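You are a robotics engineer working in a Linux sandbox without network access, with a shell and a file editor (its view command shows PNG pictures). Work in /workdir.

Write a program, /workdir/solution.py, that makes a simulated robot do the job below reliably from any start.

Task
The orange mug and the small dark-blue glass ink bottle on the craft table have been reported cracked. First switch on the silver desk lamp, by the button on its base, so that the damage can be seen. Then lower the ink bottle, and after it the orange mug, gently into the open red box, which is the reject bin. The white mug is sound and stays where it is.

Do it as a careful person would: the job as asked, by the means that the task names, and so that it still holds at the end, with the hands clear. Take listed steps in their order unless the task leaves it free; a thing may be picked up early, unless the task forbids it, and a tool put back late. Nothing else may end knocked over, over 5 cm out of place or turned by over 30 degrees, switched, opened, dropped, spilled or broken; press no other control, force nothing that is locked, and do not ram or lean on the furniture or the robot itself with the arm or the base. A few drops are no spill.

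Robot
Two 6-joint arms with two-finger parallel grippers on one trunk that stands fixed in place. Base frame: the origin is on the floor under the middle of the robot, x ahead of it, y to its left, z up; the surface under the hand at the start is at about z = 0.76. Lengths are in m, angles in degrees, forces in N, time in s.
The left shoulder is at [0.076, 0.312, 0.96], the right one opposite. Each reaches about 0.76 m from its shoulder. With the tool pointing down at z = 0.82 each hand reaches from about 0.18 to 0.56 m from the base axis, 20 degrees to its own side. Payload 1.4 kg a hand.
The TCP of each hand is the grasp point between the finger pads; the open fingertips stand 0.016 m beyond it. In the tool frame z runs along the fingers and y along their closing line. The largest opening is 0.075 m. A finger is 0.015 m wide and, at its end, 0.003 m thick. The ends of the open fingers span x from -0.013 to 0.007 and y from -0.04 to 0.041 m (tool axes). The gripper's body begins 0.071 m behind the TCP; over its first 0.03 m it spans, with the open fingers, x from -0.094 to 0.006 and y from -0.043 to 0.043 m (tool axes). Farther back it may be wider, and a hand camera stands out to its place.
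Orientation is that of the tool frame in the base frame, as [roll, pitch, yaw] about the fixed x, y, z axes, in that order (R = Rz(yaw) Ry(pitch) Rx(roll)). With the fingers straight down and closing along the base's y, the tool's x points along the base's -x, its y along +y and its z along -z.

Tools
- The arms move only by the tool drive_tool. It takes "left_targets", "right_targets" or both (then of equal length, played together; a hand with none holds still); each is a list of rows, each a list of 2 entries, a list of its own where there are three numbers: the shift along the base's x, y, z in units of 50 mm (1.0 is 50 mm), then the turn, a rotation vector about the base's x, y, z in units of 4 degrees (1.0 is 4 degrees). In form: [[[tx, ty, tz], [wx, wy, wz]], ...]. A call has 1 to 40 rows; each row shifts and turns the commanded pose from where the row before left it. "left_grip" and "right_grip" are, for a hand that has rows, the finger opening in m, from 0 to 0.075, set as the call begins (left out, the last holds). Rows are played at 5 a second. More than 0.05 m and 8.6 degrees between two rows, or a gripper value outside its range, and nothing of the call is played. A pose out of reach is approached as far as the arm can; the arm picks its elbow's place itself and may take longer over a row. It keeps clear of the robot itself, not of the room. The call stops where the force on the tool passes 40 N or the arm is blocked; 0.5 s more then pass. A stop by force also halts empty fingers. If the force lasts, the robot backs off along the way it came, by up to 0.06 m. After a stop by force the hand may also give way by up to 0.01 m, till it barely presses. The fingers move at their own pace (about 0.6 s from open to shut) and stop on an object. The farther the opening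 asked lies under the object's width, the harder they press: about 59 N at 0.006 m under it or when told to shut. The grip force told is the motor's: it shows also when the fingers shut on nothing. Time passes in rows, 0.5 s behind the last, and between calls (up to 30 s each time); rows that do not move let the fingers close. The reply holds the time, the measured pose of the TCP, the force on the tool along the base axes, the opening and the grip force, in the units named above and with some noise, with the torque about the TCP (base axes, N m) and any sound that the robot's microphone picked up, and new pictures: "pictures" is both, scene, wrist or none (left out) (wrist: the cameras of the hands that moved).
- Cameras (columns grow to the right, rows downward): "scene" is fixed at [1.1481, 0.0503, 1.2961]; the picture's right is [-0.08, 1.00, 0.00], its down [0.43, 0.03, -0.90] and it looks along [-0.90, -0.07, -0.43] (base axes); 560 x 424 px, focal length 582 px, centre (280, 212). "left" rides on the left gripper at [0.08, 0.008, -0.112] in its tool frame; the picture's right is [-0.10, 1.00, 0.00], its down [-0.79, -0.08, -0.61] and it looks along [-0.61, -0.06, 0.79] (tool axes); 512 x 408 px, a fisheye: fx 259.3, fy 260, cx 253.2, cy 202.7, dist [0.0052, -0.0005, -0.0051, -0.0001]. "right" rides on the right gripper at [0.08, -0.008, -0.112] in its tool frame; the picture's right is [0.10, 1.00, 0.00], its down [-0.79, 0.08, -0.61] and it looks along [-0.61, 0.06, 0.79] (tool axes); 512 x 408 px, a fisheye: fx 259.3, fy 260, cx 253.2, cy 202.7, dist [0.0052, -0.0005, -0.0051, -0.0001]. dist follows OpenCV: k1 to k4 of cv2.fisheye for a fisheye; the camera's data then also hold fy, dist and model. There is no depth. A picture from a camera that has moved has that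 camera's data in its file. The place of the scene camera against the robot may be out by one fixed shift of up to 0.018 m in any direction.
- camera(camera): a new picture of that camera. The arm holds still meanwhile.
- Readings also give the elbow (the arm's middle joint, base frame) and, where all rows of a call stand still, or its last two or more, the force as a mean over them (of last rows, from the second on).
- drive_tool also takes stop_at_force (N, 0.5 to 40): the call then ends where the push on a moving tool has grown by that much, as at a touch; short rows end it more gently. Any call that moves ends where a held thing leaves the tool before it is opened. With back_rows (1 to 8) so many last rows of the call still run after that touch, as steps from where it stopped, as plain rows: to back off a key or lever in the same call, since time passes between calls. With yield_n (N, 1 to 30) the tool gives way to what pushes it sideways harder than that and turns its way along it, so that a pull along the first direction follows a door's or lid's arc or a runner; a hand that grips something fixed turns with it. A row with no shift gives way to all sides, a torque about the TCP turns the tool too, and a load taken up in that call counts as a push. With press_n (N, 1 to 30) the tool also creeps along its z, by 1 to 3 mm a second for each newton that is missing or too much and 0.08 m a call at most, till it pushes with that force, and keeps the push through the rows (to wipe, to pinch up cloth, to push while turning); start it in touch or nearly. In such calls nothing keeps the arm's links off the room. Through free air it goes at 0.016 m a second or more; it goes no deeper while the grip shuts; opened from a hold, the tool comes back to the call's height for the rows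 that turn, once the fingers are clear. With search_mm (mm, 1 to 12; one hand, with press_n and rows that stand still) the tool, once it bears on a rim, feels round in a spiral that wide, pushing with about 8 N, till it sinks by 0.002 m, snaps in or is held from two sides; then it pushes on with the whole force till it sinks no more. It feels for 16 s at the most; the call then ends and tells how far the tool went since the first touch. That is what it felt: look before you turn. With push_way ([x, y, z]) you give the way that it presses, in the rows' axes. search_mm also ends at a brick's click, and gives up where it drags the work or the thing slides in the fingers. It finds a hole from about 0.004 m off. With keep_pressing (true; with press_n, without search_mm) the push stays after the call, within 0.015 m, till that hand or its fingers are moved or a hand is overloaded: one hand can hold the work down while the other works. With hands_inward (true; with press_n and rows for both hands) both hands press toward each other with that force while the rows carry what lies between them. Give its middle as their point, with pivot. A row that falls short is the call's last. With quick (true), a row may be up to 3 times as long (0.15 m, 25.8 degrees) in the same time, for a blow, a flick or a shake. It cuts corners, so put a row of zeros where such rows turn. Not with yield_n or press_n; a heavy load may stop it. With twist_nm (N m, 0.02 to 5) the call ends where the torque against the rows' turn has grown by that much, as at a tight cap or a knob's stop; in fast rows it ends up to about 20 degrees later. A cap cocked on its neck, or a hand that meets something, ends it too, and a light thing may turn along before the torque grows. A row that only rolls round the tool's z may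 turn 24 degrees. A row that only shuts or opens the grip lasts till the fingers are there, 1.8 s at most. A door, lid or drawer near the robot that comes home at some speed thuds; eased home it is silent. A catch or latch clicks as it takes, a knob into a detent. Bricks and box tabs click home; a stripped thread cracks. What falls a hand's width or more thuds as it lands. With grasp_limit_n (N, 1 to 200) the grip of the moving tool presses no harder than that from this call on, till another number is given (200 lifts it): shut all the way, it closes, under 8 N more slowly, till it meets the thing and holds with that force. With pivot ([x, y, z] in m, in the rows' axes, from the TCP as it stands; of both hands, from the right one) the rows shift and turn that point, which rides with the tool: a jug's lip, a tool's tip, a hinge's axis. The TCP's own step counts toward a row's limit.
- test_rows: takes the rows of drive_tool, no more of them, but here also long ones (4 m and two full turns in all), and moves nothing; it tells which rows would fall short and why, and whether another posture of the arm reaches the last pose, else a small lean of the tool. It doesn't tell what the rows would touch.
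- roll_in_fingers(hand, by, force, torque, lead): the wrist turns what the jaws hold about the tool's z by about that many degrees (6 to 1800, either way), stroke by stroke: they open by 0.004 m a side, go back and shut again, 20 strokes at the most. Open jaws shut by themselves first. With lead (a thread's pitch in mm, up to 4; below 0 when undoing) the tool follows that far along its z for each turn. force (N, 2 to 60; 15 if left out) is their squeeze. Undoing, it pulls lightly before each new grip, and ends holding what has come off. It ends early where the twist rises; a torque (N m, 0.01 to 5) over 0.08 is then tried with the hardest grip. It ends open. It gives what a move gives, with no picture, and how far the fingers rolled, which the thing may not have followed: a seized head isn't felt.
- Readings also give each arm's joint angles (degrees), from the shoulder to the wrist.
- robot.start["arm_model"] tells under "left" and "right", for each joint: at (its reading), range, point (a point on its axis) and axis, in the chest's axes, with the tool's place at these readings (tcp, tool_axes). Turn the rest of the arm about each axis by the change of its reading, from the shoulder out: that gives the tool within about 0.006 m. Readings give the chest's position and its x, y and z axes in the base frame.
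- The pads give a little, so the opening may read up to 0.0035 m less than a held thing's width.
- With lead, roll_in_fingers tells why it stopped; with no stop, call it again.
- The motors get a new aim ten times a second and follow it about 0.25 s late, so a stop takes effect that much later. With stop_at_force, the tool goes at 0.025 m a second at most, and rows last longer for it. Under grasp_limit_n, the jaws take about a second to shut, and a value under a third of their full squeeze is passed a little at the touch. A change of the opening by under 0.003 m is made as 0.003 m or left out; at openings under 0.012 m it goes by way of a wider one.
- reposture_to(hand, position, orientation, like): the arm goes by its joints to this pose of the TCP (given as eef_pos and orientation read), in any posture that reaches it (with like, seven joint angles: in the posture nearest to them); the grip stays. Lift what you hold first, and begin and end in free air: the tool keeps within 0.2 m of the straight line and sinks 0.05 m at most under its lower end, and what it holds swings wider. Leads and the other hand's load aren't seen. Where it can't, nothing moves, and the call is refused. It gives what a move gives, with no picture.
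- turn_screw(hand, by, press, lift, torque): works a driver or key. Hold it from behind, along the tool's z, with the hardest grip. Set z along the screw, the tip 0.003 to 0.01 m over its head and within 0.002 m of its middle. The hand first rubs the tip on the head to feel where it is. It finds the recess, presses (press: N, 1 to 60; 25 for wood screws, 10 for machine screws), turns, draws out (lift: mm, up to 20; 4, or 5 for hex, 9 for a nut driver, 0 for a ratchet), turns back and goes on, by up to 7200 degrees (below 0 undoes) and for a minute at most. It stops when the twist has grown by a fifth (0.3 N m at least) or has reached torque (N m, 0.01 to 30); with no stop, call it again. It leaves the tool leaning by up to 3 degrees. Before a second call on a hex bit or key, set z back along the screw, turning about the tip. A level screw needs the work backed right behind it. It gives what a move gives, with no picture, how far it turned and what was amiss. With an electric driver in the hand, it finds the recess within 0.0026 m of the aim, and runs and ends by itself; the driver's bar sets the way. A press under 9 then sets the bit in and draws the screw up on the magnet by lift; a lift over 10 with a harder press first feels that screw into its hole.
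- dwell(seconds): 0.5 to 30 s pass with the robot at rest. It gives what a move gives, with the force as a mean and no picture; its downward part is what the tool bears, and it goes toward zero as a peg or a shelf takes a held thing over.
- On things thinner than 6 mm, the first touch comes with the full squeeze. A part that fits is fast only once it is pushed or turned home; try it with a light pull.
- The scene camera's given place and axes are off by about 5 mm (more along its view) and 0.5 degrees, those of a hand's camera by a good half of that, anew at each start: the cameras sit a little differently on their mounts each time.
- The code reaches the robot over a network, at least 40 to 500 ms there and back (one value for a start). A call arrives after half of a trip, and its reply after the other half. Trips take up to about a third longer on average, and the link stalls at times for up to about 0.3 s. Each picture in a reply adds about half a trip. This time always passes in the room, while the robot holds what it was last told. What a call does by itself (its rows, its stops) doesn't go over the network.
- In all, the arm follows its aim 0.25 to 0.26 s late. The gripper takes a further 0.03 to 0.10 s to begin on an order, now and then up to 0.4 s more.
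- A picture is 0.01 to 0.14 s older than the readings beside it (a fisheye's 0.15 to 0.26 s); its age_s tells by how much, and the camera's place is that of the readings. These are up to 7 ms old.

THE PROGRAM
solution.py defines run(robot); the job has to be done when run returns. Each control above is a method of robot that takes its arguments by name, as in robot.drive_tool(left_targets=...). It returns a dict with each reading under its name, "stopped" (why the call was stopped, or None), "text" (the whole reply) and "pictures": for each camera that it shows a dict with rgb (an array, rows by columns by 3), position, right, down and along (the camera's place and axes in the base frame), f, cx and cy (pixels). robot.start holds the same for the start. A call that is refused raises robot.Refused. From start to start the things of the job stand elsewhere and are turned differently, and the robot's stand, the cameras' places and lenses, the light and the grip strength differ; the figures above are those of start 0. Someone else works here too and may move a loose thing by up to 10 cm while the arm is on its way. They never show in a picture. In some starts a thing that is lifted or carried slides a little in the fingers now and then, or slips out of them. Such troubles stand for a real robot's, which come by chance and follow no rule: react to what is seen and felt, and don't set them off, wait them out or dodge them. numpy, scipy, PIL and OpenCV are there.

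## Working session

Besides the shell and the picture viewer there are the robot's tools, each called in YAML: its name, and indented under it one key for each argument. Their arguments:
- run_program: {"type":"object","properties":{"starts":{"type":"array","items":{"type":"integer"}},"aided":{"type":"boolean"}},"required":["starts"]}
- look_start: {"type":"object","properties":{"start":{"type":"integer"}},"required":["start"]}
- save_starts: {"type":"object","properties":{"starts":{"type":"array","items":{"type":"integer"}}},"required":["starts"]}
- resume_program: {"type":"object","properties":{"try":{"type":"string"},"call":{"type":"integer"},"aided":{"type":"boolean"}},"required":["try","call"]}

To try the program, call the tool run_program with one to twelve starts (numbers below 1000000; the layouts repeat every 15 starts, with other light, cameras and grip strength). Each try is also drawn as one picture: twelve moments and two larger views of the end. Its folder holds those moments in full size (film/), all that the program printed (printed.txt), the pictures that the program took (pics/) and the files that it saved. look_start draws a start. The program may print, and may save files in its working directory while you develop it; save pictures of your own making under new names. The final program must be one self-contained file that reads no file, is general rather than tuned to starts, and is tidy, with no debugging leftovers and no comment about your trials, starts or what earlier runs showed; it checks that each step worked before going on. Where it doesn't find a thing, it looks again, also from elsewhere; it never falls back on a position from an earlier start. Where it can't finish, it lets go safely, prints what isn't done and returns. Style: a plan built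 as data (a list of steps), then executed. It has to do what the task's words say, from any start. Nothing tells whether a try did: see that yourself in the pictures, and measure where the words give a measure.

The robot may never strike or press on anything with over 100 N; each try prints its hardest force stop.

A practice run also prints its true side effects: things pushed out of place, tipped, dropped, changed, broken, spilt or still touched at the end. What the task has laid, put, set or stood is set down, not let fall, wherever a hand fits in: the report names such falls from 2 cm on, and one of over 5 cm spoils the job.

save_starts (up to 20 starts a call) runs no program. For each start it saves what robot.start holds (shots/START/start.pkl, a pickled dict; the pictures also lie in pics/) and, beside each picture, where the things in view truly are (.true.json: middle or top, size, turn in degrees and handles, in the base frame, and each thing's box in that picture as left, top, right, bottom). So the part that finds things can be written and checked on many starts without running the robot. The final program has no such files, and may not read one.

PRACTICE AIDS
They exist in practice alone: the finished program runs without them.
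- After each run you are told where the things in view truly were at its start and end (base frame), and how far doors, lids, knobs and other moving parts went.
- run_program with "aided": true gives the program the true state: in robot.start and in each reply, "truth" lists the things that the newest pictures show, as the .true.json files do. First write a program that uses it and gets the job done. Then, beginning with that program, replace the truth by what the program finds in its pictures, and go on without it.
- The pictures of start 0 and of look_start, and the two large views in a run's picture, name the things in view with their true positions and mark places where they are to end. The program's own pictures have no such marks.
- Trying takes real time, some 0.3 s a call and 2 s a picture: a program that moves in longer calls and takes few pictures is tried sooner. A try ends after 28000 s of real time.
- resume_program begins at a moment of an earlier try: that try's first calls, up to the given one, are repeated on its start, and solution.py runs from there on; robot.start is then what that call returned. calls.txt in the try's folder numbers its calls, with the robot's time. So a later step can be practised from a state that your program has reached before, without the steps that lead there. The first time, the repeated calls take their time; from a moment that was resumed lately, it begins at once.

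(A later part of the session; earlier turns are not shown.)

```bash
cd /workdir && cat src/a_geometry.py src/b_view.py
```

```text
"""Switch the desk lamp on, then lower the ink bottle and the orange mug into the red box.

The left hand presses the lamp's button and the right hand carries. Things are found by fitting
their shapes to the hand cameras' pictures; the same fit tells how far each hand truly is from its
readings. Poses are chosen for reach and clearance, and each step is checked before the next.
Lengths are in metres, angles in radians.
"""
from collections import namedtuple
from copy import deepcopy

import cv2
import numpy as np
from scipy.ndimage import gaussian_filter1d, map_coordinates
from scipy.spatial.transform import Rotation

DEG = np.pi / 180
UP = np.array([0.0, 0.0, 1.0])
TABLE = 0.76
OPEN = 0.075

BOX_HALF, BOX_HEIGHT, BOX_WALL = 0.085, 0.08, 0.004
MUG_RADIUS, MUG_HEIGHT = 0.035, 0.09
BOTTLE_RADIUS, BOTTLE_HEIGHT = 0.0255, 0.07
BUTTON = np.array([0.056, 0.0, 0.025])  # middle of its top; the lamp's x points to the button
FINGERTIP = np.array([0.004, 0.0, 0.016])  # the corner that leads when the tool leans


class Trouble(Exception):
    """A step cannot be carried on as begun."""


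# ---------------------------------------------------------------- geometry

class Pose(namedtuple("Pose", "axes origin")):
    """A rigid pose, or an array of them."""

    def __matmul__(self, other):
        return Pose(self.axes @ other.axes, self.point(other.origin))

    def point(self, local):
        return (self.axes @ np.asarray(local, float)[..., None])[..., 0] + self.origin

    def points(self, local):
        return local @ np.swapaxes(self.axes, -1, -2) + self.origin[..., None, :]

    def inverse(self):
        back = np.swapaxes(self.axes, -1, -2)
        return Pose(back, -(back @ self.origin[..., None])[..., 0])

    def shifted(self, shift):
        return Pose(self.axes, self.origin + shift)

    def moved(self, step):
        """Turned about its origin by step[:3] and shifted by step[3:]."""
        return Pose(turn(step[:3]) @ self.axes, self.origin + step[3:])

    def step_to(self, other):
        angle = Rotation.from_matrix(other.axes @ self.axes.T).as_rotvec()
        return np.r_[angle, other.origin - self.origin]

    def pick(self, index):
        return Pose(self.axes[index], self.origin[index])


def stack(poses):
    return Pose(*map(np.array, zip(*poses)))


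def extent(step):
    """The length of a step, with its turn counted a third of a metre out."""
    return max(np.linalg.norm(step[3:]), np.linalg.norm(step[:3]) / 3)


def turn(vector):
    return Rotation.from_rotvec(vector).as_matrix()


def yawed(angle):
    return turn(np.multiply.outer(angle, UP))


def unit(vectors):
    return vectors / (np.linalg.norm(vectors, axis=-1, keepdims=True) + 1e-12)


def wrapped(angle):
    return (angle + np.pi) % (2 * np.pi) - np.pi


def bearing(vector):
    return np.arctan2(vector[..., 1], vector[..., 0])


def tool_axes(heading, lean):
    """Fingers down, leaning toward the heading, with a level closing line."""
    return yawed(heading) @ turn(np.multiply.outer(lean, [0, -1, 0])) @ np.diag([-1.0, 1.0, -1.0])


def heading_of(tool):
    return bearing(np.cross(tool.axes[..., 1], UP))


def grid(*ranges):
    return np.stack(np.meshgrid(*ranges, indexing="ij"), -1).reshape(-1, len(ranges))


def lathe(*rings, sides=32):
    """Points on level circles, each given as (radius, height)."""
    a = np.arange(sides) * 2 * np.pi / sides
    return np.vstack([np.c_[r * np.cos(a), r * np.sin(a), np.full(sides, z)] for r, z in rings])


def rod(start, end, radius):
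    ball = radius * lathe((0.5, -0.87), (0.87, -0.5), (1, 0), (0.87, 0.5), (0.5, 0.87), sides=12)
    return np.vstack([ball + start, ball + end])


def finger(side, gap, levels, across=2):
    """Points round a finger's cross-sections at the given tool z."""
    far = np.interp(levels, [-0.055, -0.04, -0.02, 0.016], [-0.096, -0.064, -0.04, -0.008])
    thick = np.interp(levels, [-0.06, -0.03, 0.0, 0.016], [0.027, 0.015, 0.0055, 0.0023])
    face = gap / 2 + 0.0005
    return np.vstack([grid(np.linspace(x, 0.0068, across), [side * face, side * (face + t)], [z])
                      for x, t, z in zip(far, thick, levels)])


# Each thing is a stack of convex parts, lowest first, with the colour class that marks them.
SHAPES = {
    "box": [("red", grid([-BOX_HALF, BOX_HALF], [-BOX_HALF, BOX_HALF], [0, BOX_HEIGHT]))],
    "mug": [("orange", lathe((0.0305, 0), (0.0333, 0.003), (MUG_RADIUS, 0.089), (0.034, MUG_HEIGHT)))],
    "bottle": [("dark", lathe((0.023, 0), (BOTTLE_RADIUS, 0.002), (BOTTLE_RADIUS, 0.008))),
               (None, lathe((BOTTLE_RADIUS, 0.008), (BOTTLE_RADIUS, 0.04))),
               ("dark", lathe((BOTTLE_RADIUS, 0.04), (BOTTLE_RADIUS, 0.042), (0.0135, 0.055))),
               ("dark", lathe((0.0155, 0.055), (0.0155, BOTTLE_HEIGHT)))],
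    "lamp": [("metal", lathe((0.0775, 0.018), sides=64)),
             ("spot", lathe((0.0075, -0.0065), (0.0075, 0)) + BUTTON),
             (None, lathe((0.017, 0.025), (0.02, 0.07)))],
}
HANDLE = np.array([[0.035, 0, 0.025], [0.0575, 0, 0.025], [0.067, 0, 0.036],
                   [0.067, 0, 0.064], [0.0575, 0, 0.075], [0.035, 0, 0.075]])
COVERS = dict(SHAPES, mug=SHAPES["mug"] + [(None, rod(a, b, 0.0055)) for a, b in zip(HANDLE, HANDLE[1:])])
HEIGHTS = {"box": BOX_HEIGHT, "mug": MUG_HEIGHT, "bottle": BOTTLE_HEIGHT, "lamp": 0.04}
LYING_RADII = {"mug": 0.034, "bottle": BOTTLE_RADIUS}


def posture(name, side):
    """A thing's pose over the spot below it. It stands (side 0), or it lies along the spot's x with
    any handle so many sixteenths of a turn from straight down, to the left or (below 0) the right."""
    if not side:
        return Pose(np.eye(3), np.zeros(3))
    return Pose(turn([0, 90 * DEG, 0]) @ yawed(side * np.pi / 8), np.array([-HEIGHTS[name] / 2, 0, LYING_RADII[name]]))


# ---------------------------------------------------------------- one picture

Fit = namedtuple("Fit", "state spread met tried")


def disc(radius):
    return cv2.getStructuringElement(cv2.MORPH_ELLIPSE, (2 * radius + 1, 2 * radius + 1))


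def sample(image, pixels):
    return map_coordinates(image, [pixels[..., 1], pixels[..., 0]], order=1)


def blobs(mask):
    """Middle, area and bounding size of a mask's patches, largest first."""
    _, _, stats, middles = cv2.connectedComponentsWithStats(mask.astype(np.uint8))
    order = np.argsort(-stats[1:, 4]) + 1
    return [(middles[k], stats[k, 4], stats[k, 2:4]) for k in order if stats[k, 4] >= 10]


def camera_pose(picture):
    axes = np.array([picture["right"], picture["down"], picture["along"]], float).T
    return Pose(Rotation.from_matrix(axes).as_matrix(), np.array(picture["position"], float))


class View:
    """A hand camera's picture. All points and poses here are in the camera's frame."""

    def __init__(self, picture, tool, gap):
        self.focal = np.array([picture["f"], picture.get("fy", picture["f"])])
        self.centre = np.array([picture["cx"], picture["cy"]])
        self.bend = np.r_[np.asarray(picture["dist"])[::-1], 1.0]
        self.rgb = np.asarray(picture["rgb"], np.float32)
        self.size = self.rgb.shape[:2]
        self.blind = self.hand_mask(tool, gap)
        self.classify(camera_pose(picture).inverse())

    def project(self, points):
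        off = np.hypot(points[..., 0], points[..., 1]) + 1e-9
        angle = np.arctan2(off, points[..., 2])
        scale = angle * np.polyval(self.bend, np.minimum(angle, 1.5) ** 2) / off
        return self.centre + self.focal * points[..., :2] * scale[..., None]

    def ray(self, pixel):
        flat = (pixel - self.centre) / self.focal
        angle = bent = np.linalg.norm(flat)
        for _ in range(4):
            angle = bent / np.polyval(self.bend, angle ** 2)
        return np.r_[np.sin(angle) * unit(flat), np.cos(angle)]

    def hand_mask(self, tool, gap):
        """The pixels taken up by the hand or lying outside the lens's circle."""
        parts = [(None, finger(side, gap, levels)) for side in (-1, 1)
                 for levels in ([0.016, 0.0], [0.0, -0.03], [-0.03, -0.07])]
        blind = self.cover(parts, tool, 5)
        v, u = np.indices(self.size)
        blind |= v > self.project(tool.point([-0.09, 0, -0.04]))[1]
        blind |= np.hypot(u - self.centre[0], v - self.centre[1]) > 1.05 * self.focal[0]
        blind[:2] = blind[:, :2] = blind[:, -2:] = True
        return blind

    def classify(self, base):
        """Sort the pixels by colour, with the table top as the white."""
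        spots = self.project(base.points(grid(np.arange(0.2, 0.7, 0.01), np.arange(-0.5, 0.4, 0.01), [TABLE])))
        spots = spots[sample((~self.blind).astype(np.float32), spots) > 0.99].astype(int)
        colours = self.rgb[spots[:, 1], spots[:, 0]] if len(spots) > 30 else self.rgb[~self.blind]
        level = colours.min(axis=1)
        colours = colours[level >= 0.6 * np.percentile(level, 90)]
        warmth = colours[:, 0] / (colours[:, 2] + 1)
        white = np.median(colours[warmth <= np.percentile(warmth, 60)], axis=0)
        self.colour = cv2.GaussianBlur(self.rgb, (0, 0), 0.7) / white.astype(np.float32)
        self.grey = self.colour.mean(axis=2)
        log = np.log(self.colour + 0.03)
        redness, yellowness = log[..., 0] - log[..., 1], log[..., 1] - log[..., 2]
        red = (redness > 0.6) & (yellowness < 0.45 * redness) & (yellowness > -0.25)
        orange = (yellowness > 0.55) & (redness > 0.15) & (redness < 1.1 * yellowness) & ~red
        depth, apart = (cv2.distanceTransform(m.astype(np.uint8), cv2.DIST_L2, 3) for m in (orange, ~orange))
        orange |= (yellowness > 0.2) & (redness > 0.13) & ~red & (apart < 4 + 0.5 * depth.max())  # its sheen
        blue = (self.grey < 0.45) & (yellowness < -0.25)
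        dark = blue | (self.grey < 0.45) & (np.abs(redness) < 0.35) & (yellowness < 0.3)
        around = cv2.morphologyEx(self.grey, cv2.MORPH_CLOSE, np.ones((33, 33), np.uint8))
        self.dip = np.where(red | orange, 1, self.grey / (around + 0.001))
        masks = {"red": red, "orange": orange, "cool": ~red & ~orange, "dark": dark, "blue": blue,
                 "spot": self.dip < 0.6}
        self.masks = {name: mask.astype(np.float32) for name, mask in masks.items()}

    def outline(self, points):
        """Evenly spaced points along the visible outline of a convex part."""
        ahead = unit(points.mean(axis=0))
        depth = points @ ahead
        if depth.min() < 0.005 or ahead[2] < -0.1:
            return np.zeros((0, 3))
        across = unit(np.cross(ahead, [0.01, 1.0, 0.0]))
        flat = points @ np.c_[across, np.cross(ahead, across)] / depth[:, None]
        corners = cv2.convexHull(flat.astype(np.float32), returnPoints=False)[:, 0]
        ring = points[np.r_[corners, corners[0]]]
        run = np.r_[0, np.cumsum(np.linalg.norm(np.diff(unit(ring), axis=0), axis=1))]
        marks = np.linspace(0, run[-1], max(12, int(run[-1] * self.focal[0] / 2.5)), endpoint=False)
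        return np.column_stack([np.interp(marks, run, ring[:, k]) for k in range(3)])

    def paint(self, parts, pose):
        """A picture of the parts' numbers (from 1), and each part's outline."""
        numbers = np.zeros(self.size, np.uint8)
        outlines = [self.outline(pose.points(points)) for _, points in parts]
        from_below = pose.inverse().origin[2] < 0.02
        for k in range(len(parts))[::-1 if from_below else 1]:
            if len(outlines[k]):
                corners = np.round(self.project(outlines[k]) * 16).astype(np.int32)
                cv2.fillPoly(numbers, [corners], k + 1, shift=4)
        return numbers, outlines

    def framed(self, parts, pose):
        """The share of a shape's points that lie within the picture."""
        pixels = self.project(pose.points(np.vstack([points for _, points in parts])))
        return np.mean(np.all((pixels > 0) & (pixels < self.size[::-1]), axis=1))

    def cover(self, parts, pose, margin=3):
        return cv2.dilate(self.paint(parts, pose)[0], disc(margin)) > 0

    def ring_support(self, rings, hidden):
        """How well the picture's edges run along each closed ring of points (up to 1)."""
        pixels = self.project(rings)
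        tangents = unit(np.roll(pixels, -1, -2) - np.roll(pixels, 1, -2))
        down, right = (sample(g, pixels) for g in np.gradient(cv2.GaussianBlur(self.grey, (0, 0), 1.0)))
        across = np.abs(right * tangents[..., 1] - down * tangents[..., 0])
        along = np.abs(right * tangents[..., 0] + down * tangents[..., 1])
        clear = sample((~hidden).astype(np.float32), pixels)
        support = (np.tanh(across / 0.03) - np.tanh(along / 0.03)) * clear
        return support.sum(axis=-1) / np.maximum(clear.sum(axis=-1), 0.7 * clear.shape[-1])

    def match(self, parts, pose, hidden, reach):
        """Slide a shape over the picture: how well it fits at best (up to 1), the pixel shift
        there, and the share of it that is in sight."""
        colour = next(c for c, _ in parts[::-1] if c)
        numbers = self.paint(parts, pose)[0]
        marked = np.array([False] + [c == colour for c, _ in parts])[numbers]
        area = np.count_nonzero(numbers)
        if area < 20:
            return 0.0, np.zeros(2), 0.0
        near = cv2.dilate(numbers, disc(int(np.clip(0.12 * area ** 0.5, 3, 10))))
        x, y, w, h = cv2.boundingRect(near)
        inner = marked[y:y + h, x:x + w].astype(np.float32)
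        outer = (near[y:y + h, x:x + w] > 0) - inner

        def overlap(image, template):
            window = np.pad(image, reach)[y:y + h + 2 * reach, x:x + w + 2 * reach]
            return cv2.matchTemplate(window, template, cv2.TM_CCORR)

        known = (~hidden).astype(np.float32)
        found = self.masks[colour] * known
        in_sight = overlap(known, inner)
        score = overlap(found, inner) / (np.maximum(in_sight, 0.4 * inner.sum()) + overlap(found, outer) + 1)
        row, column = np.unravel_index(score.argmax(), score.shape)
        return score[row, column], np.array([column, row], float) - reach, in_sight[row, column] / (inner.sum() + 1)

    def edges(self, parts, pose, hidden, reach):
        """Pair outline points (in the thing's frame) with the picture's edges beside them.
        Gives points, edge pixels and edge normals, and how many points were tried."""
        numbers, outlines = self.paint(parts, pose)
        numbers = np.pad(numbers, 1)
        colours = np.array([None] + [c for c, _ in parts])
        offsets = np.arange(-reach - 2.5, reach + 2.6, 0.5)
        pairs, tried = [np.zeros((0, 7))], 0

        def number_at(pixels):
            u, v = np.clip(np.round(pixels).astype(int) + 1, 0, np.array(self.size[::-1]) + 1).T
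            return numbers[v, u]

        for k, ((colour, _), ring) in enumerate(zip(parts, outlines)):
            if colour is None or not len(ring):
                continue
            pixels = self.project(ring)
            normals = unit(np.roll(pixels, -1, 0) - np.roll(pixels, 1, 0))[:, ::-1] * [1, -1]
            normals *= np.sign(np.sum(normals * (pixels - pixels.mean(axis=0))))
            keep = (number_at(pixels - 1.5 * normals) == k + 1) & (colours[number_at(pixels + 2.5 * normals)] != colour)
            lines = pixels[:, None] + offsets[:, None] * normals[:, None]
            clear = sample((~hidden).astype(np.float32), lines) > 0.99
            keep &= clear[:, len(offsets) // 2]
            tried += np.count_nonzero(keep)
            profile = np.stack([sample(self.colour[..., c], lines) for c in range(3)], -1)
            slope = np.linalg.norm(profile[:, 6:-4] - profile[:, 4:-6], axis=-1)
            worth = slope * (clear[:, :-10] & clear[:, 10:]) * np.exp(-0.5 * (offsets[5:-5] / reach) ** 2)
            if colour in self.masks:
                inside = sample(self.masks[colour], lines)
                grey = profile.mean(axis=-1)
                brighter = (grey[:, 10:] > 1.4 * grey[:, :-10] + 0.04) & (colour in ("dark", "spot"))
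                worth *= inside[:, 1:-9] * np.maximum(1 - inside[:, 10:], brighter)
            worth[:, 1:-1] *= (slope[:, 1:-1] >= slope[:, :-2]) & (slope[:, 1:-1] >= slope[:, 2:])
            best = worth[:, 1:-1].argmax(axis=1) + 1
            rows = np.arange(len(ring))
            before, peak, after = (slope[rows, best + d] for d in (-1, 0, 1))
            along = offsets[5:-5][best] + 0.25 * (after - before) / np.maximum(2 * peak - before - after, 1e-6)
            keep &= worth[rows, best] > 0.025
            pairs.append(np.c_[pose.inverse().points(ring), pixels + along[:, None] * normals, normals][keep])
        pairs = np.vstack(pairs)
        return pairs[:, :3], pairs[:, 3:5], pairs[:, 5:], tried

    def fit(self, prior, spread, pose_of, parts, hidden, reaches, guess=None):
        """Refine a state and its covariance so that a shape, placed by pose_of(state), lies on the
        picture's edges. Also gives the share of its outline that was met and how many points were tried."""
        state, information = prior if guess is None else guess, np.linalg.inv(spread)
        for reach in reaches:
            points, pixels, normals, tried = self.edges(parts, pose_of(state), hidden, reach)

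            def misses(x):
                return np.sum((self.project(pose_of(x).points(points)) - pixels) * normals, axis=1)

            for _ in range(2):
                miss = misses(state)
                slopes = np.column_stack([(misses(state + 1e-5 * e) - miss) / 1e-5 for e in np.eye(len(state))])
                weights = 30 / max(len(points), 30) / (1 + (3 * miss / reach) ** 2)
                normal = information + slopes.T @ (weights[:, None] * slopes)
                state = state - np.linalg.solve(normal, slopes.T @ (weights * miss) + information @ (state - prior))
        met = np.count_nonzero(np.abs(misses(state)) < 2.6)
        return Fit(state, np.linalg.inv(normal), met / max(tried, 10), tried)
```

```bash
cd /workdir && cat src/c_arm.py src/e_plan.py
```

```text
# ---------------------------------------------------------------- one arm

OUT_OF_REACH = "hand out of reach"
EMPTY_GAP = {"bottle": 0.02, "mug": 0.002}  # under its thinnest part


class Arm:
    """An arm's readings, kinematics and motions. Poses given to it are true poses: `error` is
    the step from the read pose of the tool to the true one."""

    FRICTION = np.array([0.25, 0.55, 0.55, 0.4, 0.42, 0.3]) * DEG  # how far joints trail their aim
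    STIFFNESS = np.array([80, 80, 80, 10, 10, 10])  # N m to the radian
    STRAIGHTEST_ELBOW = 24 * DEG

    def __init__(self, robot, side):
        self.robot, self.side = robot, side
        start = robot.start
        model = start["arm_model"][side]
        chest = Pose(np.array(start["chest axes"], float).T, np.array(start["chest position"], float))
        self.live = [k for k, (low, high) in enumerate(model["range"]) if high > low]
        self.rest = np.array(model["at"])[self.live] * DEG
        self.limits = np.array(model["range"])[self.live].T * DEG
        self.limits[0, 2] = self.STRAIGHTEST_ELBOW
        self.pivots = chest.points(np.array(model["point"])[self.live])
        self.hinges = unit(np.array(model["axis"])[self.live] @ chest.axes.T)
        tool = Rotation.from_matrix(np.array(model["tool_axes"]).T).as_matrix()
        self.rest_tool = chest @ Pose(tool, np.array(model["tcp"]))
        self.error = np.zeros(6)
        self.held, self.hold = None, None  # the thing in the fingers and its pose in the tool's frame
        self.play = 0.0  # how far it may tilt there
        self.least_gap = self.least_squeeze = 0.0  # under these, the load has slid
        self.sag = self.bare_sag = np.zeros(6)  # how far joints rest from their aim, friction apart
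        self.sag_gain = 0.5
        self.clicks = 0
        self.read(start)
        self.command = self.reading
        self.stated_mount = self.mount = self.reading.inverse() @ camera_pose(start["pictures"][side])

    def read(self, reply):
        angles = Rotation.from_euler("xyz", reply[self.side + "_orientation"], degrees=True)
        self.reading = Pose(angles.as_matrix(), np.array(reply[self.side + "_eef_pos"], float))
        self.joints = np.array(reply[self.side + "_joint angles"])[self.live] * DEG
        self.gap, self.squeeze = reply[self.side + "_finger_gap"], reply[self.side + "_grasp_force"]

    def listen(self, reply):
        self.clicks += sum(line.count("click") for line in reply["text"].splitlines() if line.startswith("heard"))

    @property
    def pose(self):
        return self.reading.moved(self.error)

    def outward(self, point):
        """The heading from the shoulder to a point."""
        return bearing(point - self.pivots[0])

    def way_out(self, pose, slant=0):
        """Straight up with a load, else up in the plane between the fingers, going back by a slant."""
        closing = pose.axes[..., 1]
        return UP if self.held else unit(UP - closing[..., 2:] * closing) - slant * np.cross(closing, UP)

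    def forward(self, joints):
        """The tool's pose and the joints' points and axes."""
        chain = Pose(np.eye(3), np.zeros(3))
        points, axes = [], []
        for k, (pivot, hinge) in enumerate(zip(self.pivots, self.hinges)):
            swing = turn(np.multiply.outer(joints[..., k] - self.rest[k], hinge))
            chain = chain @ Pose(swing, pivot - swing @ pivot)
            points.append(chain.point(pivot))
            axes.append(chain.axes @ hinge)
        return chain @ self.rest_tool, np.stack(points, -2), np.stack(axes, -2)

    def solve(self, goal, rounds=16):
        """Joint angles for poses as read, and by how much they miss."""
        joints = np.broadcast_to(self.joints, goal.origin.shape[:-1] + (6,))
        for _ in range(rounds):
            tool, points, axes = self.forward(joints)
            twist = 0.5 * np.cross(tool.axes, goal.axes, axis=-2).sum(axis=-1)
            miss = np.concatenate([0.2 * twist, goal.origin - tool.origin], -1)
            slopes = np.concatenate([0.2 * axes, np.cross(axes, tool.origin[..., None, :] - points)], -1)
            normal = slopes @ np.swapaxes(slopes, -1, -2) + 1e-4 * np.eye(6)
            change = np.linalg.solve(normal, slopes @ miss[..., None])[..., 0]
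            change /= np.maximum(1, np.abs(change).max(axis=-1, keepdims=True) / 0.5)
            joints = np.clip(joints + change, *self.limits)
        return joints, np.linalg.norm(miss, axis=-1)

    def drive(self, aims, grip=None, pause=2, **options):
        """Play a list of commanded poses, then pause for some rows. Gives the reason for a stop."""
        aims = [self.command] + aims + (aims[-1:] or [self.command]) * pause
        if grip is not None:
            options[self.side + "_grip"] = float(np.clip(grip, 0, OPEN))
        for first in range(0, len(aims) - 1, 40):
            part = aims[first:first + 41]
            steps = [a.step_to(b) for a, b in zip(part, part[1:])]
            rows = [[(s[3:] / 0.05).tolist(), (s[:3] / (4 * DEG)).tolist()] for s in steps]
            reply = self.robot.drive_tool(**{self.side + "_targets": rows}, **options)
            self.read(reply)
            self.listen(reply)
            stop = reply["stopped"] or (OUT_OF_REACH if OUT_OF_REACH in reply["text"] else None)
            self.command = self.reading if stop else part[-1]
            slack = self.gap < self.least_gap or self.squeeze < self.least_squeeze
            if self.held and (slack or "left the tool" in (stop or "")):
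                self.report_slip()
            if stop:
                return stop
        return None

    def report_slip(self):
        """The load has moved in the fingers: let them close up, and tell whether they still have it."""
        name, self.held = self.held, None
        for _ in range(8):
            gap = self.gap
            self.drive([], pause=3)
            if self.gap < EMPTY_GAP[name] or (abs(self.gap - gap) < 0.001 and self.squeeze >= self.least_squeeze):
                break
        if self.gap >= EMPTY_GAP[name]:
            self.held, self.least_gap = name, self.gap_floor()
            raise Trouble(f"the {name} slid in the fingers")
        self.unload()
        raise Trouble(f"the {name} slipped out of the fingers")

    @staticmethod
    def line(start, end, pace):
        """Poses from start to end that ease in and out; pace is the mean length of a row."""
        step = start.step_to(end)
        count = int(extent(step) / pace) + 1
        return [start.moved(step * (1 - np.cos(np.pi * (k + 1) / count)) / 2) for k in range(count)]

    def led(self, pose, joints, lead):
        """The aim that lies beyond a pose by these joint angles."""
        return pose.moved(self.forward(joints)[0].step_to(self.forward(joints + lead)[0]))

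    def move(self, goal, pace=0.01, **options):
        """Go straight to a pose, with each joint's aim leading by its friction and its sag."""
        aim = goal.moved(-self.error)
        step = self.reading.step_to(aim)
        step *= min(1, 0.03 / (extent(step) + 1e-9))
        marks = [self.reading, self.reading.moved(step), aim.moved(-step), aim, self.command]
        now, early, late, wanted, pulled = self.solve(stack(marks))[0]
        ways = [np.sign(change) * (np.abs(change) > 0.1 * DEG) for change in (early - now, wanted - late)]
        slack = np.clip(pulled - now - self.sag, -self.FRICTION, self.FRICTION)
        first, last = (self.sag + np.where(way, way * self.FRICTION, slack) for way in ways)
        start, end = self.led(self.reading, now, first), self.led(aim, wanted, last)
        stop = self.drive(self.line(self.command, start, 0.015) + self.line(start, end, pace), **options)
        reached = self.solve(self.reading)[0]
        if not stop and extent(self.reading.step_to(aim)) > 0.03:  # at a joint's end rows fall short untold
            self.command = self.led(self.reading, reached, self.sag)
        elif not stop:
            self.sag = self.sag + np.where(ways[1], self.sag_gain * np.clip(wanted - reached, -3 * DEG, 3 * DEG), 0)
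            self.sag_gain = max(0.25, self.sag_gain * 0.65)
        return stop

    def feel_to(self, goal):
        """A short move among the things: a hand that is stopped or stays too high has met one."""
        if self.move(goal) or self.pose.origin[2] > goal.origin[2] + 0.011:
            raise Trouble(f"something is in the way of the {self.side} hand")

    def settle(self, goal, within):
        """Move to a pose and take out what is left over."""
        for attempt in range(3):
            if self.distance(goal) < within or (attempt and self.distance(goal) > 0.02):
                break
            self.feel_to(goal)

    def push(self, point, force):
        """Bear straight down with a point of the tool, by bending each joint's spring for its
        share of the force. Gives how far the point sank."""
        joints = self.solve(self.reading)[0]
        tool, pivots, hinges = self.forward(joints)
        torques = np.cross(hinges, tool.point(point) - pivots) @ -UP * force
        lead = self.sag + torques / self.STIFFNESS + np.tanh(torques / 0.1) * self.FRICTION
        height = self.reading.point(point)[2]
        self.drive(self.line(self.command, self.led(self.reading, joints, lead), 0.008))
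        return height - self.reading.point(point)[2]

    def gap_floor(self):
        """A solid thing keeps its width in the fingers, while a pinched wall may settle."""
        return self.gap - 0.002 if self.gap > 0.025 else EMPTY_GAP["mug"]

    def load(self, name, hold, play):
        self.held, self.hold, self.play = name, hold, play
        self.least_gap, self.least_squeeze = self.gap_floor(), 4 if self.squeeze > 10 else 0
        self.bare_sag, self.sag_gain = self.sag, 0.9

    def unload(self):
        self.held, self.sag = None, self.bare_sag

    def grip(self, gap, **options):
        self.drive([], grip=gap, pause=6, **options)

    def release(self, gap):
        """Open the fingers. They leave out a very short step, which a harder squeeze makes longer."""
        self.grip(gap)
        if self.squeeze > 3:
            self.grip(0.0, grasp_limit_n=60)
            self.grip(gap)

    def distance(self, goal):
        return np.linalg.norm(goal.origin - self.pose.origin)

    def view(self):
        """A new picture, and the tool's read pose that goes with it."""
        reply = self.robot.camera(camera=self.side)
        self.listen(reply)
        picture = reply["pictures"][self.side]
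        return View(picture, self.mount.inverse(), self.gap), camera_pose(picture) @ self.stated_mount.inverse()

    def calibrate_mount(self):
        """Find where the camera truly sits, from the open fingertips in its picture."""
        view, _ = self.view()
        tips = [("dark", finger(side, self.gap, [0.016, 0.0])) for side in (-1, 1)]
        tool = self.stated_mount.inverse()
        fit = view.fit(np.zeros(3), np.eye(3) * 0.003 ** 2, tool.shifted, tips, np.zeros(view.size, bool), [8, 5, 3, 2])
        if fit.met > 0.45:
            self.mount = tool.shifted(fit.state).inverse()
        return fit.met > 0.45


# ---------------------------------------------------------------- choosing poses

# The ways to take a thing that stands or lies, best first. The pads close on a point that is `along`
# the thing's x, `aside` of it along the closing line, and at a height. Headings count from the thing's
# x if it lies, else from the way the arm reaches. `gaps` bound the opening of a good hold, and
# `rolls` are turns of the whole grip about the thing's axis. The mug barely fits between the fingers,
# so they come in at a `slant`, past its rim. `play` is how far a thing may tilt in the grip.
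# A lying mug is taken lightly by one end.
SNUG, LOOSE = 1 * DEG, 9 * DEG
Grip = namedtuple("Grip", "opening along aside height headings leans hover gaps squeeze rolls slant play",
                  defaults=[[0], 0, LOOSE])
ROUND, STEEP, SLANTED = np.arange(-60, 70, 10) * DEG, np.arange(10, 42, 4) * DEG, np.arange(20, 58, 4) * DEG
ENDWISE, CROSSWISE, ROLLS = [0, np.pi], [-np.pi / 2, np.pi / 2], np.arange(-30, 31, 6) * DEG
GRIPS = {
    ("bottle", False): [Grip(OPEN, 0, 0, 0.026, ROUND, STEEP, 0.06, (0.044, 0.057), 20),
                        Grip(0.063, 0, 0, 0.026, ROUND * 2, STEEP, 0.06, (0.044, 0.057), 20)],
    ("bottle", True): [Grip(0.066, -0.011, 0, 0.018, ENDWISE, STEEP, 0.055, (0.044, 0.057), 20),
                       Grip(0.066, -0.026, 0, 0.02, ENDWISE, STEEP, 0.055, (0.044, 0.057), 40),
                       Grip(OPEN, 0, 0, 0.025, CROSSWISE, STEEP, 0.05, (0.062, 0.073), 20),
                       Grip(0.046, 0.031, 0, 0.0255, ENDWISE, STEEP, 0.05, (0.026, 0.036), 40, ROLLS)],
    ("mug", False): [Grip(OPEN, 0, 0, 0.06, ROUND, SLANTED, 0.045, (0.063, 0.073), 40, slant=1, play=SNUG),
                     Grip(0.038, 0, 0.029, 0.069, ROUND, SLANTED, 0.045, (0.002, 0.022), 60)],
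    ("mug", True): [Grip(OPEN, end, 0, 0.034, ENDWISE, np.union1d(STEEP, SLANTED), 0.055, (0.06, 0.073), 6, ROLLS)
                    for end in (0.027, -0.031)],
}
PAD = np.array([-0.004, 0.0, 0.008])

# The lamp above its base as (start, end, radius), with y the way that its arm points.
LAMP_TURN = -147.4 * DEG
LAMP_RODS = [([0, 0, 0.03], [0, -0.048, 0.285], 0.018), ([0, -0.02, 0.07], [0, -0.04, 0.17], 0.008),
             ([0, -0.048, 0.285], [0, 0.17, 0.425], 0.018), ([0, 0.185, 0.43], [0, 0.2, 0.39], 0.035),
             ([0, 0.222, 0.345], [0, 0.215, 0.36], 0.07)]
STAND_MIDDLE, STAND_HALF = np.array([0.0, 0.0, 0.84]), np.array([0.163, 0.435, 0.031])


def to_rod(points, start, end, radius):
    axis = np.subtract(end, start)
    share = np.clip((points - start) @ axis / (axis @ axis), 0, 1)
    return np.linalg.norm(points - start - share[..., None] * axis, axis=-1) - radius


def to_solid(*outsides):
    """Distance to a solid, from the distances beyond each of its pairs of faces."""
    outsides = np.stack(outsides)
    return np.linalg.norm(np.maximum(outsides, 0), axis=0) + np.minimum(outsides.max(axis=0), 0)


def to_thing(name, points):
    """Distance to a thing from points in its frame. "handle" is the mug's handle alone."""
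    x, y, z = np.moveaxis(points, -1, 0)
    if name == "box":
        wall = to_solid(np.abs(x) - BOX_HALF, np.abs(y) - BOX_HALF) + BOX_WALL / 2
        return to_solid(np.abs(wall) - BOX_WALL / 2, z - BOX_HEIGHT)
    if name == "bottle":
        return np.minimum(to_solid(np.hypot(x, y) - BOTTLE_RADIUS, z - 0.05),
                          to_solid(np.hypot(x, y) - 0.016, z - BOTTLE_HEIGHT))
    if name == "lamp":
        points = points @ yawed(LAMP_TURN)
        return np.min([to_rod(points, *r) for r in LAMP_RODS], axis=0)
    if name == "lamp base":
        return to_solid(np.hypot(x, y) - 0.085, z - 0.025)
    handle = to_solid(np.abs(x - 0.054) - 0.02, np.abs(y) - 0.006, np.abs(z - 0.05) - 0.031)
    return handle if name == "handle" else np.minimum(handle, to_solid(np.hypot(x, y) - MUG_RADIUS, z - MUG_HEIGHT))


def balls(points, radius):
    return np.c_[points, np.full(len(points), radius)]


def hand_balls(gap):
    """The hand as balls (x, y, z, radius) in the tool's frame."""
    fingers = [finger(side, gap, [0.016, 0.004, -0.008, -0.02, -0.032, -0.044, -0.056, -0.07], 4) for side in (-1, 1)]
    return np.vstack([balls(np.vstack(fingers), 0.0),
                      balls(grid([-0.08, -0.044, -0.008], [-0.05, -0.025, 0, 0.025, 0.05], [-0.085]), 0.016),
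                      balls(grid([-0.044], [0], [-0.115, -0.15, -0.18]), 0.034),
                      balls(grid([-0.075], [-0.016, 0.016], [-0.166]), 0.035),
                      balls(grid([-0.112], [0], [-0.166]), 0.035),
                      balls(grid([0.0, 0.025, 0.05, 0.07], [0], [-0.13]), 0.014),
                      balls(grid([0.093], [-0.008, 0.008], [-0.128]), 0.02)])


def load_balls(name):
    """A carried thing as balls in its own frame."""
    if name == "bottle":
        return balls(lathe((BOTTLE_RADIUS, 0), (BOTTLE_RADIUS, 0.04), (0.0155, BOTTLE_HEIGHT), sides=16), 0.0)
    return np.vstack([balls(lathe(*[(MUG_RADIUS, z) for z in (0, 0.04, 0.07, MUG_HEIGHT)], sides=20), 0.0),
                      balls([UP * 0.03], 0.03), balls(HANDLE, 0.006)])


def clearance(scene, arm, poses, gap, at=None):
    """For tool poses, the least room round the hand, its load and the forearm, and the least
    room of a joint to its limits (a millimetre to the degree). at names the thing being worked on."""
    aims = Pose(turn(-arm.error[:3]) @ poses.axes, poses.origin - arm.error[3:])
    joints, miss = arm.solve(aims)
    slack = np.minimum(joints - arm.limits[0], arm.limits[1] - joints).min(axis=-1) / DEG * 0.001 - 3 * miss
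    hand = hand_balls(gap)
    if arm.held:
        load = load_balls(arm.held)
        hand = np.vstack([hand, np.c_[arm.hold.points(load[:, :3]), load[:, 3]]])
    links = arm.forward(joints)[1]
    forearm = [links[:, 3] + share * (links[:, 2] - links[:, 3]) for share in (0, 0.2, 0.4, 0.6)]
    points = np.concatenate([poses.points(hand[:, :3]), np.stack(forearm, 1)], axis=1)
    room = np.minimum(to_solid(*np.moveaxis(np.abs(points - STAND_MIDDLE) - STAND_HALF, -1, 0)),
                      points[..., 2] - TABLE + 0.03)
    for name in scene.known - {arm.held}:
        local = scene.pose(name).inverse().points(points)
        solids = {"lamp": ["lamp", "lamp base"]}.get(name, [name])
        if name == at:
            solids = {"lamp": ["lamp"], "mug": ["handle"]}.get(name, [])
        for solid in solids:
            room = np.minimum(room, to_thing(solid, local))
    return (room - np.r_[hand[:, 3], [0.042] * 4]).min(axis=-1), slack


def best_pose(scene, arm, poses, gap, rise, merit, at=None, enough=0.02, slant=0):
    """The pose with the most room, there and on the way down to it, plus merit; and its room."""
    def worth(room, slack):
        return np.minimum(room, enough) + 8 * np.minimum(room - 0.003, 0) + 0.5 * np.minimum(slack, 0.025)

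    room, slack = clearance(scene, arm, poses, gap, at)
    short = np.argsort(-worth(room, slack) - merit)[:150]
    poses, room, slack, merit = poses.pick(short), room[short], slack[short], merit[short]
    for share in (0.25, 0.5, 0.75, 1):
        above = poses.shifted(share * rise * arm.way_out(poses, slant))
        room_above, slack_above = clearance(scene, arm, above, gap, at)
        room = np.min([room, room_above, 10 * slack + 0.002], axis=0)
    away = np.array([np.linalg.norm(arm.pose.step_to(Pose(*pose)) * [0.1, 0.1, 0.1, 1, 1, 0]) for pose in zip(*poses)])
    best = np.argmax(worth(room, np.minimum(slack, slack_above + 0.01)) + merit - 0.004 * np.tanh(away / 0.015))
    return poses.pick(best), room[best]


def choose_press(scene, arm):
    button = scene.pose("lamp").point(BUTTON)
    turns, leans = grid(np.arange(-70, 80, 10) * DEG, np.arange(20, 45, 5) * DEG).T
    axes = tool_axes(np.round(arm.outward(button), 1) + turns, leans)
    merit = -0.01 * np.abs(turns) - 0.02 * leans
    return best_pose(scene, arm, Pose(axes, button - axes @ FINGERTIP), 0.0, 0.04, merit, "lamp", 0.035)


def choose_grasp(scene, arm, name, grip):
    middle = scene.spot(name).point([grip.along, 0, grip.height])
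    outward = np.round(arm.outward(middle), 1)
    headings, leans, asides, rolls = grid(grip.headings, grip.leans, np.unique([-grip.aside, grip.aside]), grip.rolls).T
    headings = headings + (scene.place(name)[2] if scene.lies(name) else outward)
    ahead = 0.03 * (leans - 21 * DEG) * (asides != 0)  # centres a slanted finger inside the mug
    axes = tool_axes(headings, leans)
    poses = Pose(axes, Pose(yawed(headings), middle).point(np.c_[ahead, asides, 0 * ahead]) - axes @ PAD)
    poses = scene.pose(name) @ Pose(yawed(rolls), np.zeros(3)) @ scene.pose(name).inverse() @ poses
    merit = -0.006 * np.abs(wrapped(headings - outward)) - 0.015 * leans - 0.06 * np.abs(rolls)
    return best_pose(scene, arm, poses, grip.opening, grip.hover, merit, name, slant=grip.slant)


def choose_grip(scene, arm, name, failed):
    """The first way to take a thing that leaves the hand room, else the one with the most; and its room.
    A way counts as tighter for each time that it has failed."""
    grips = GRIPS[name, scene.lies(name)]
    rooms = [choose_grasp(scene, arm, name, grip)[1] - 0.002 * sum(grip is old for old in failed) for grip in grips]
    best = np.argmax(np.minimum(rooms, 0.003))
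    return grips[best], rooms[best]


def choose_spot(scene, arm):
    """Where to set the load down in the box; the bottle leaves as much room as it can for the mug."""
    box, side = scene.pose("box"), scene.side(arm.held)
    spots = np.arange(-0.042, 0.043, 0.007)
    options = grid(spots, spots, np.arange(-180, 180, 10) * DEG, np.array([-12, 0, 12]) * DEG if side else [0])
    turns = wrapped(scene.place("box")[2] + options[:, 2] - arm.outward(box.origin))
    options, turns = options[np.abs(turns) < 75 * DEG], turns[np.abs(turns) < 75 * DEG]
    rests, tool = posture(arm.held, side) @ Pose(yawed(options[:, 3]), np.zeros(3)), arm.hold.inverse()
    yaws = arm.outward(box.origin) + turns - heading_of(rests @ tool)
    loads = Pose(yawed(yaws), box.points(np.c_[options[:, :2], np.full(len(options), BOX_WALL)])) @ rests
    merit, enough = -0.002 * (np.abs(turns) + np.abs(options[:, 3])), 0.016
    if arm.held == "bottle":
        mug_spots = loads.inverse().points(box.points(grid([-0.03, 0.03], [-0.03, 0.03], [0.03])))
        merit, enough = merit + 0.25 * to_thing("bottle", mug_spots).max(axis=1), 0.012
    return best_pose(scene, arm, loads @ tool, release_gap(arm), BOX_HEIGHT + 0.015, merit, enough=enough)


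def release_gap(arm):
    return min(OPEN, arm.gap + (0.012 if arm.held == "bottle" else 0.016))


def choose_route(scene, arm, goal, at=None):
    """Waypoints to a pose: straight if there is room, else by way of higher or nearer places."""
    start = arm.pose
    step = start.step_to(goal)
    back = -yawed(arm.outward(start.origin + step[3:] / 2))[:, 0]
    routes = [[goal]]
    for share, turned, up, near in grid([0, 0.5, 1], [0, 0.5, 1], [-0.06, 0, 0.05, 0.1], [0, 0.05, 0.1]):
        via = start.moved(np.r_[step[:3] * turned, step[3:] * share + up * UP + near * back])
        if via.origin[2] > min(start.origin[2], goal.origin[2]) - 0.001:
            routes.append([via, goal])

    def judge(route):
        legs = list(zip([start] + route, route))
        poses = [a.moved(a.step_to(b) * share) for a, b in legs for share in np.linspace(0, 1, 9)]
        room, slack = clearance(scene, arm, stack(poses), arm.gap, at)
        wanted = np.minimum(0.025, np.linspace(room[0], room[-1], len(room)))
        lack = np.max(wanted - room) + np.max(np.minimum(0.003, min(slack[0], slack[-1])) - slack).clip(0)
        return max(lack, 0), sum(np.linalg.norm(b.origin - a.origin) for a, b in legs)

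    if judge(routes[0])[0] < 0.004:
        return routes[0]
    return min(routes, key=lambda route: np.dot(judge(route), [1, 0.03]))
```

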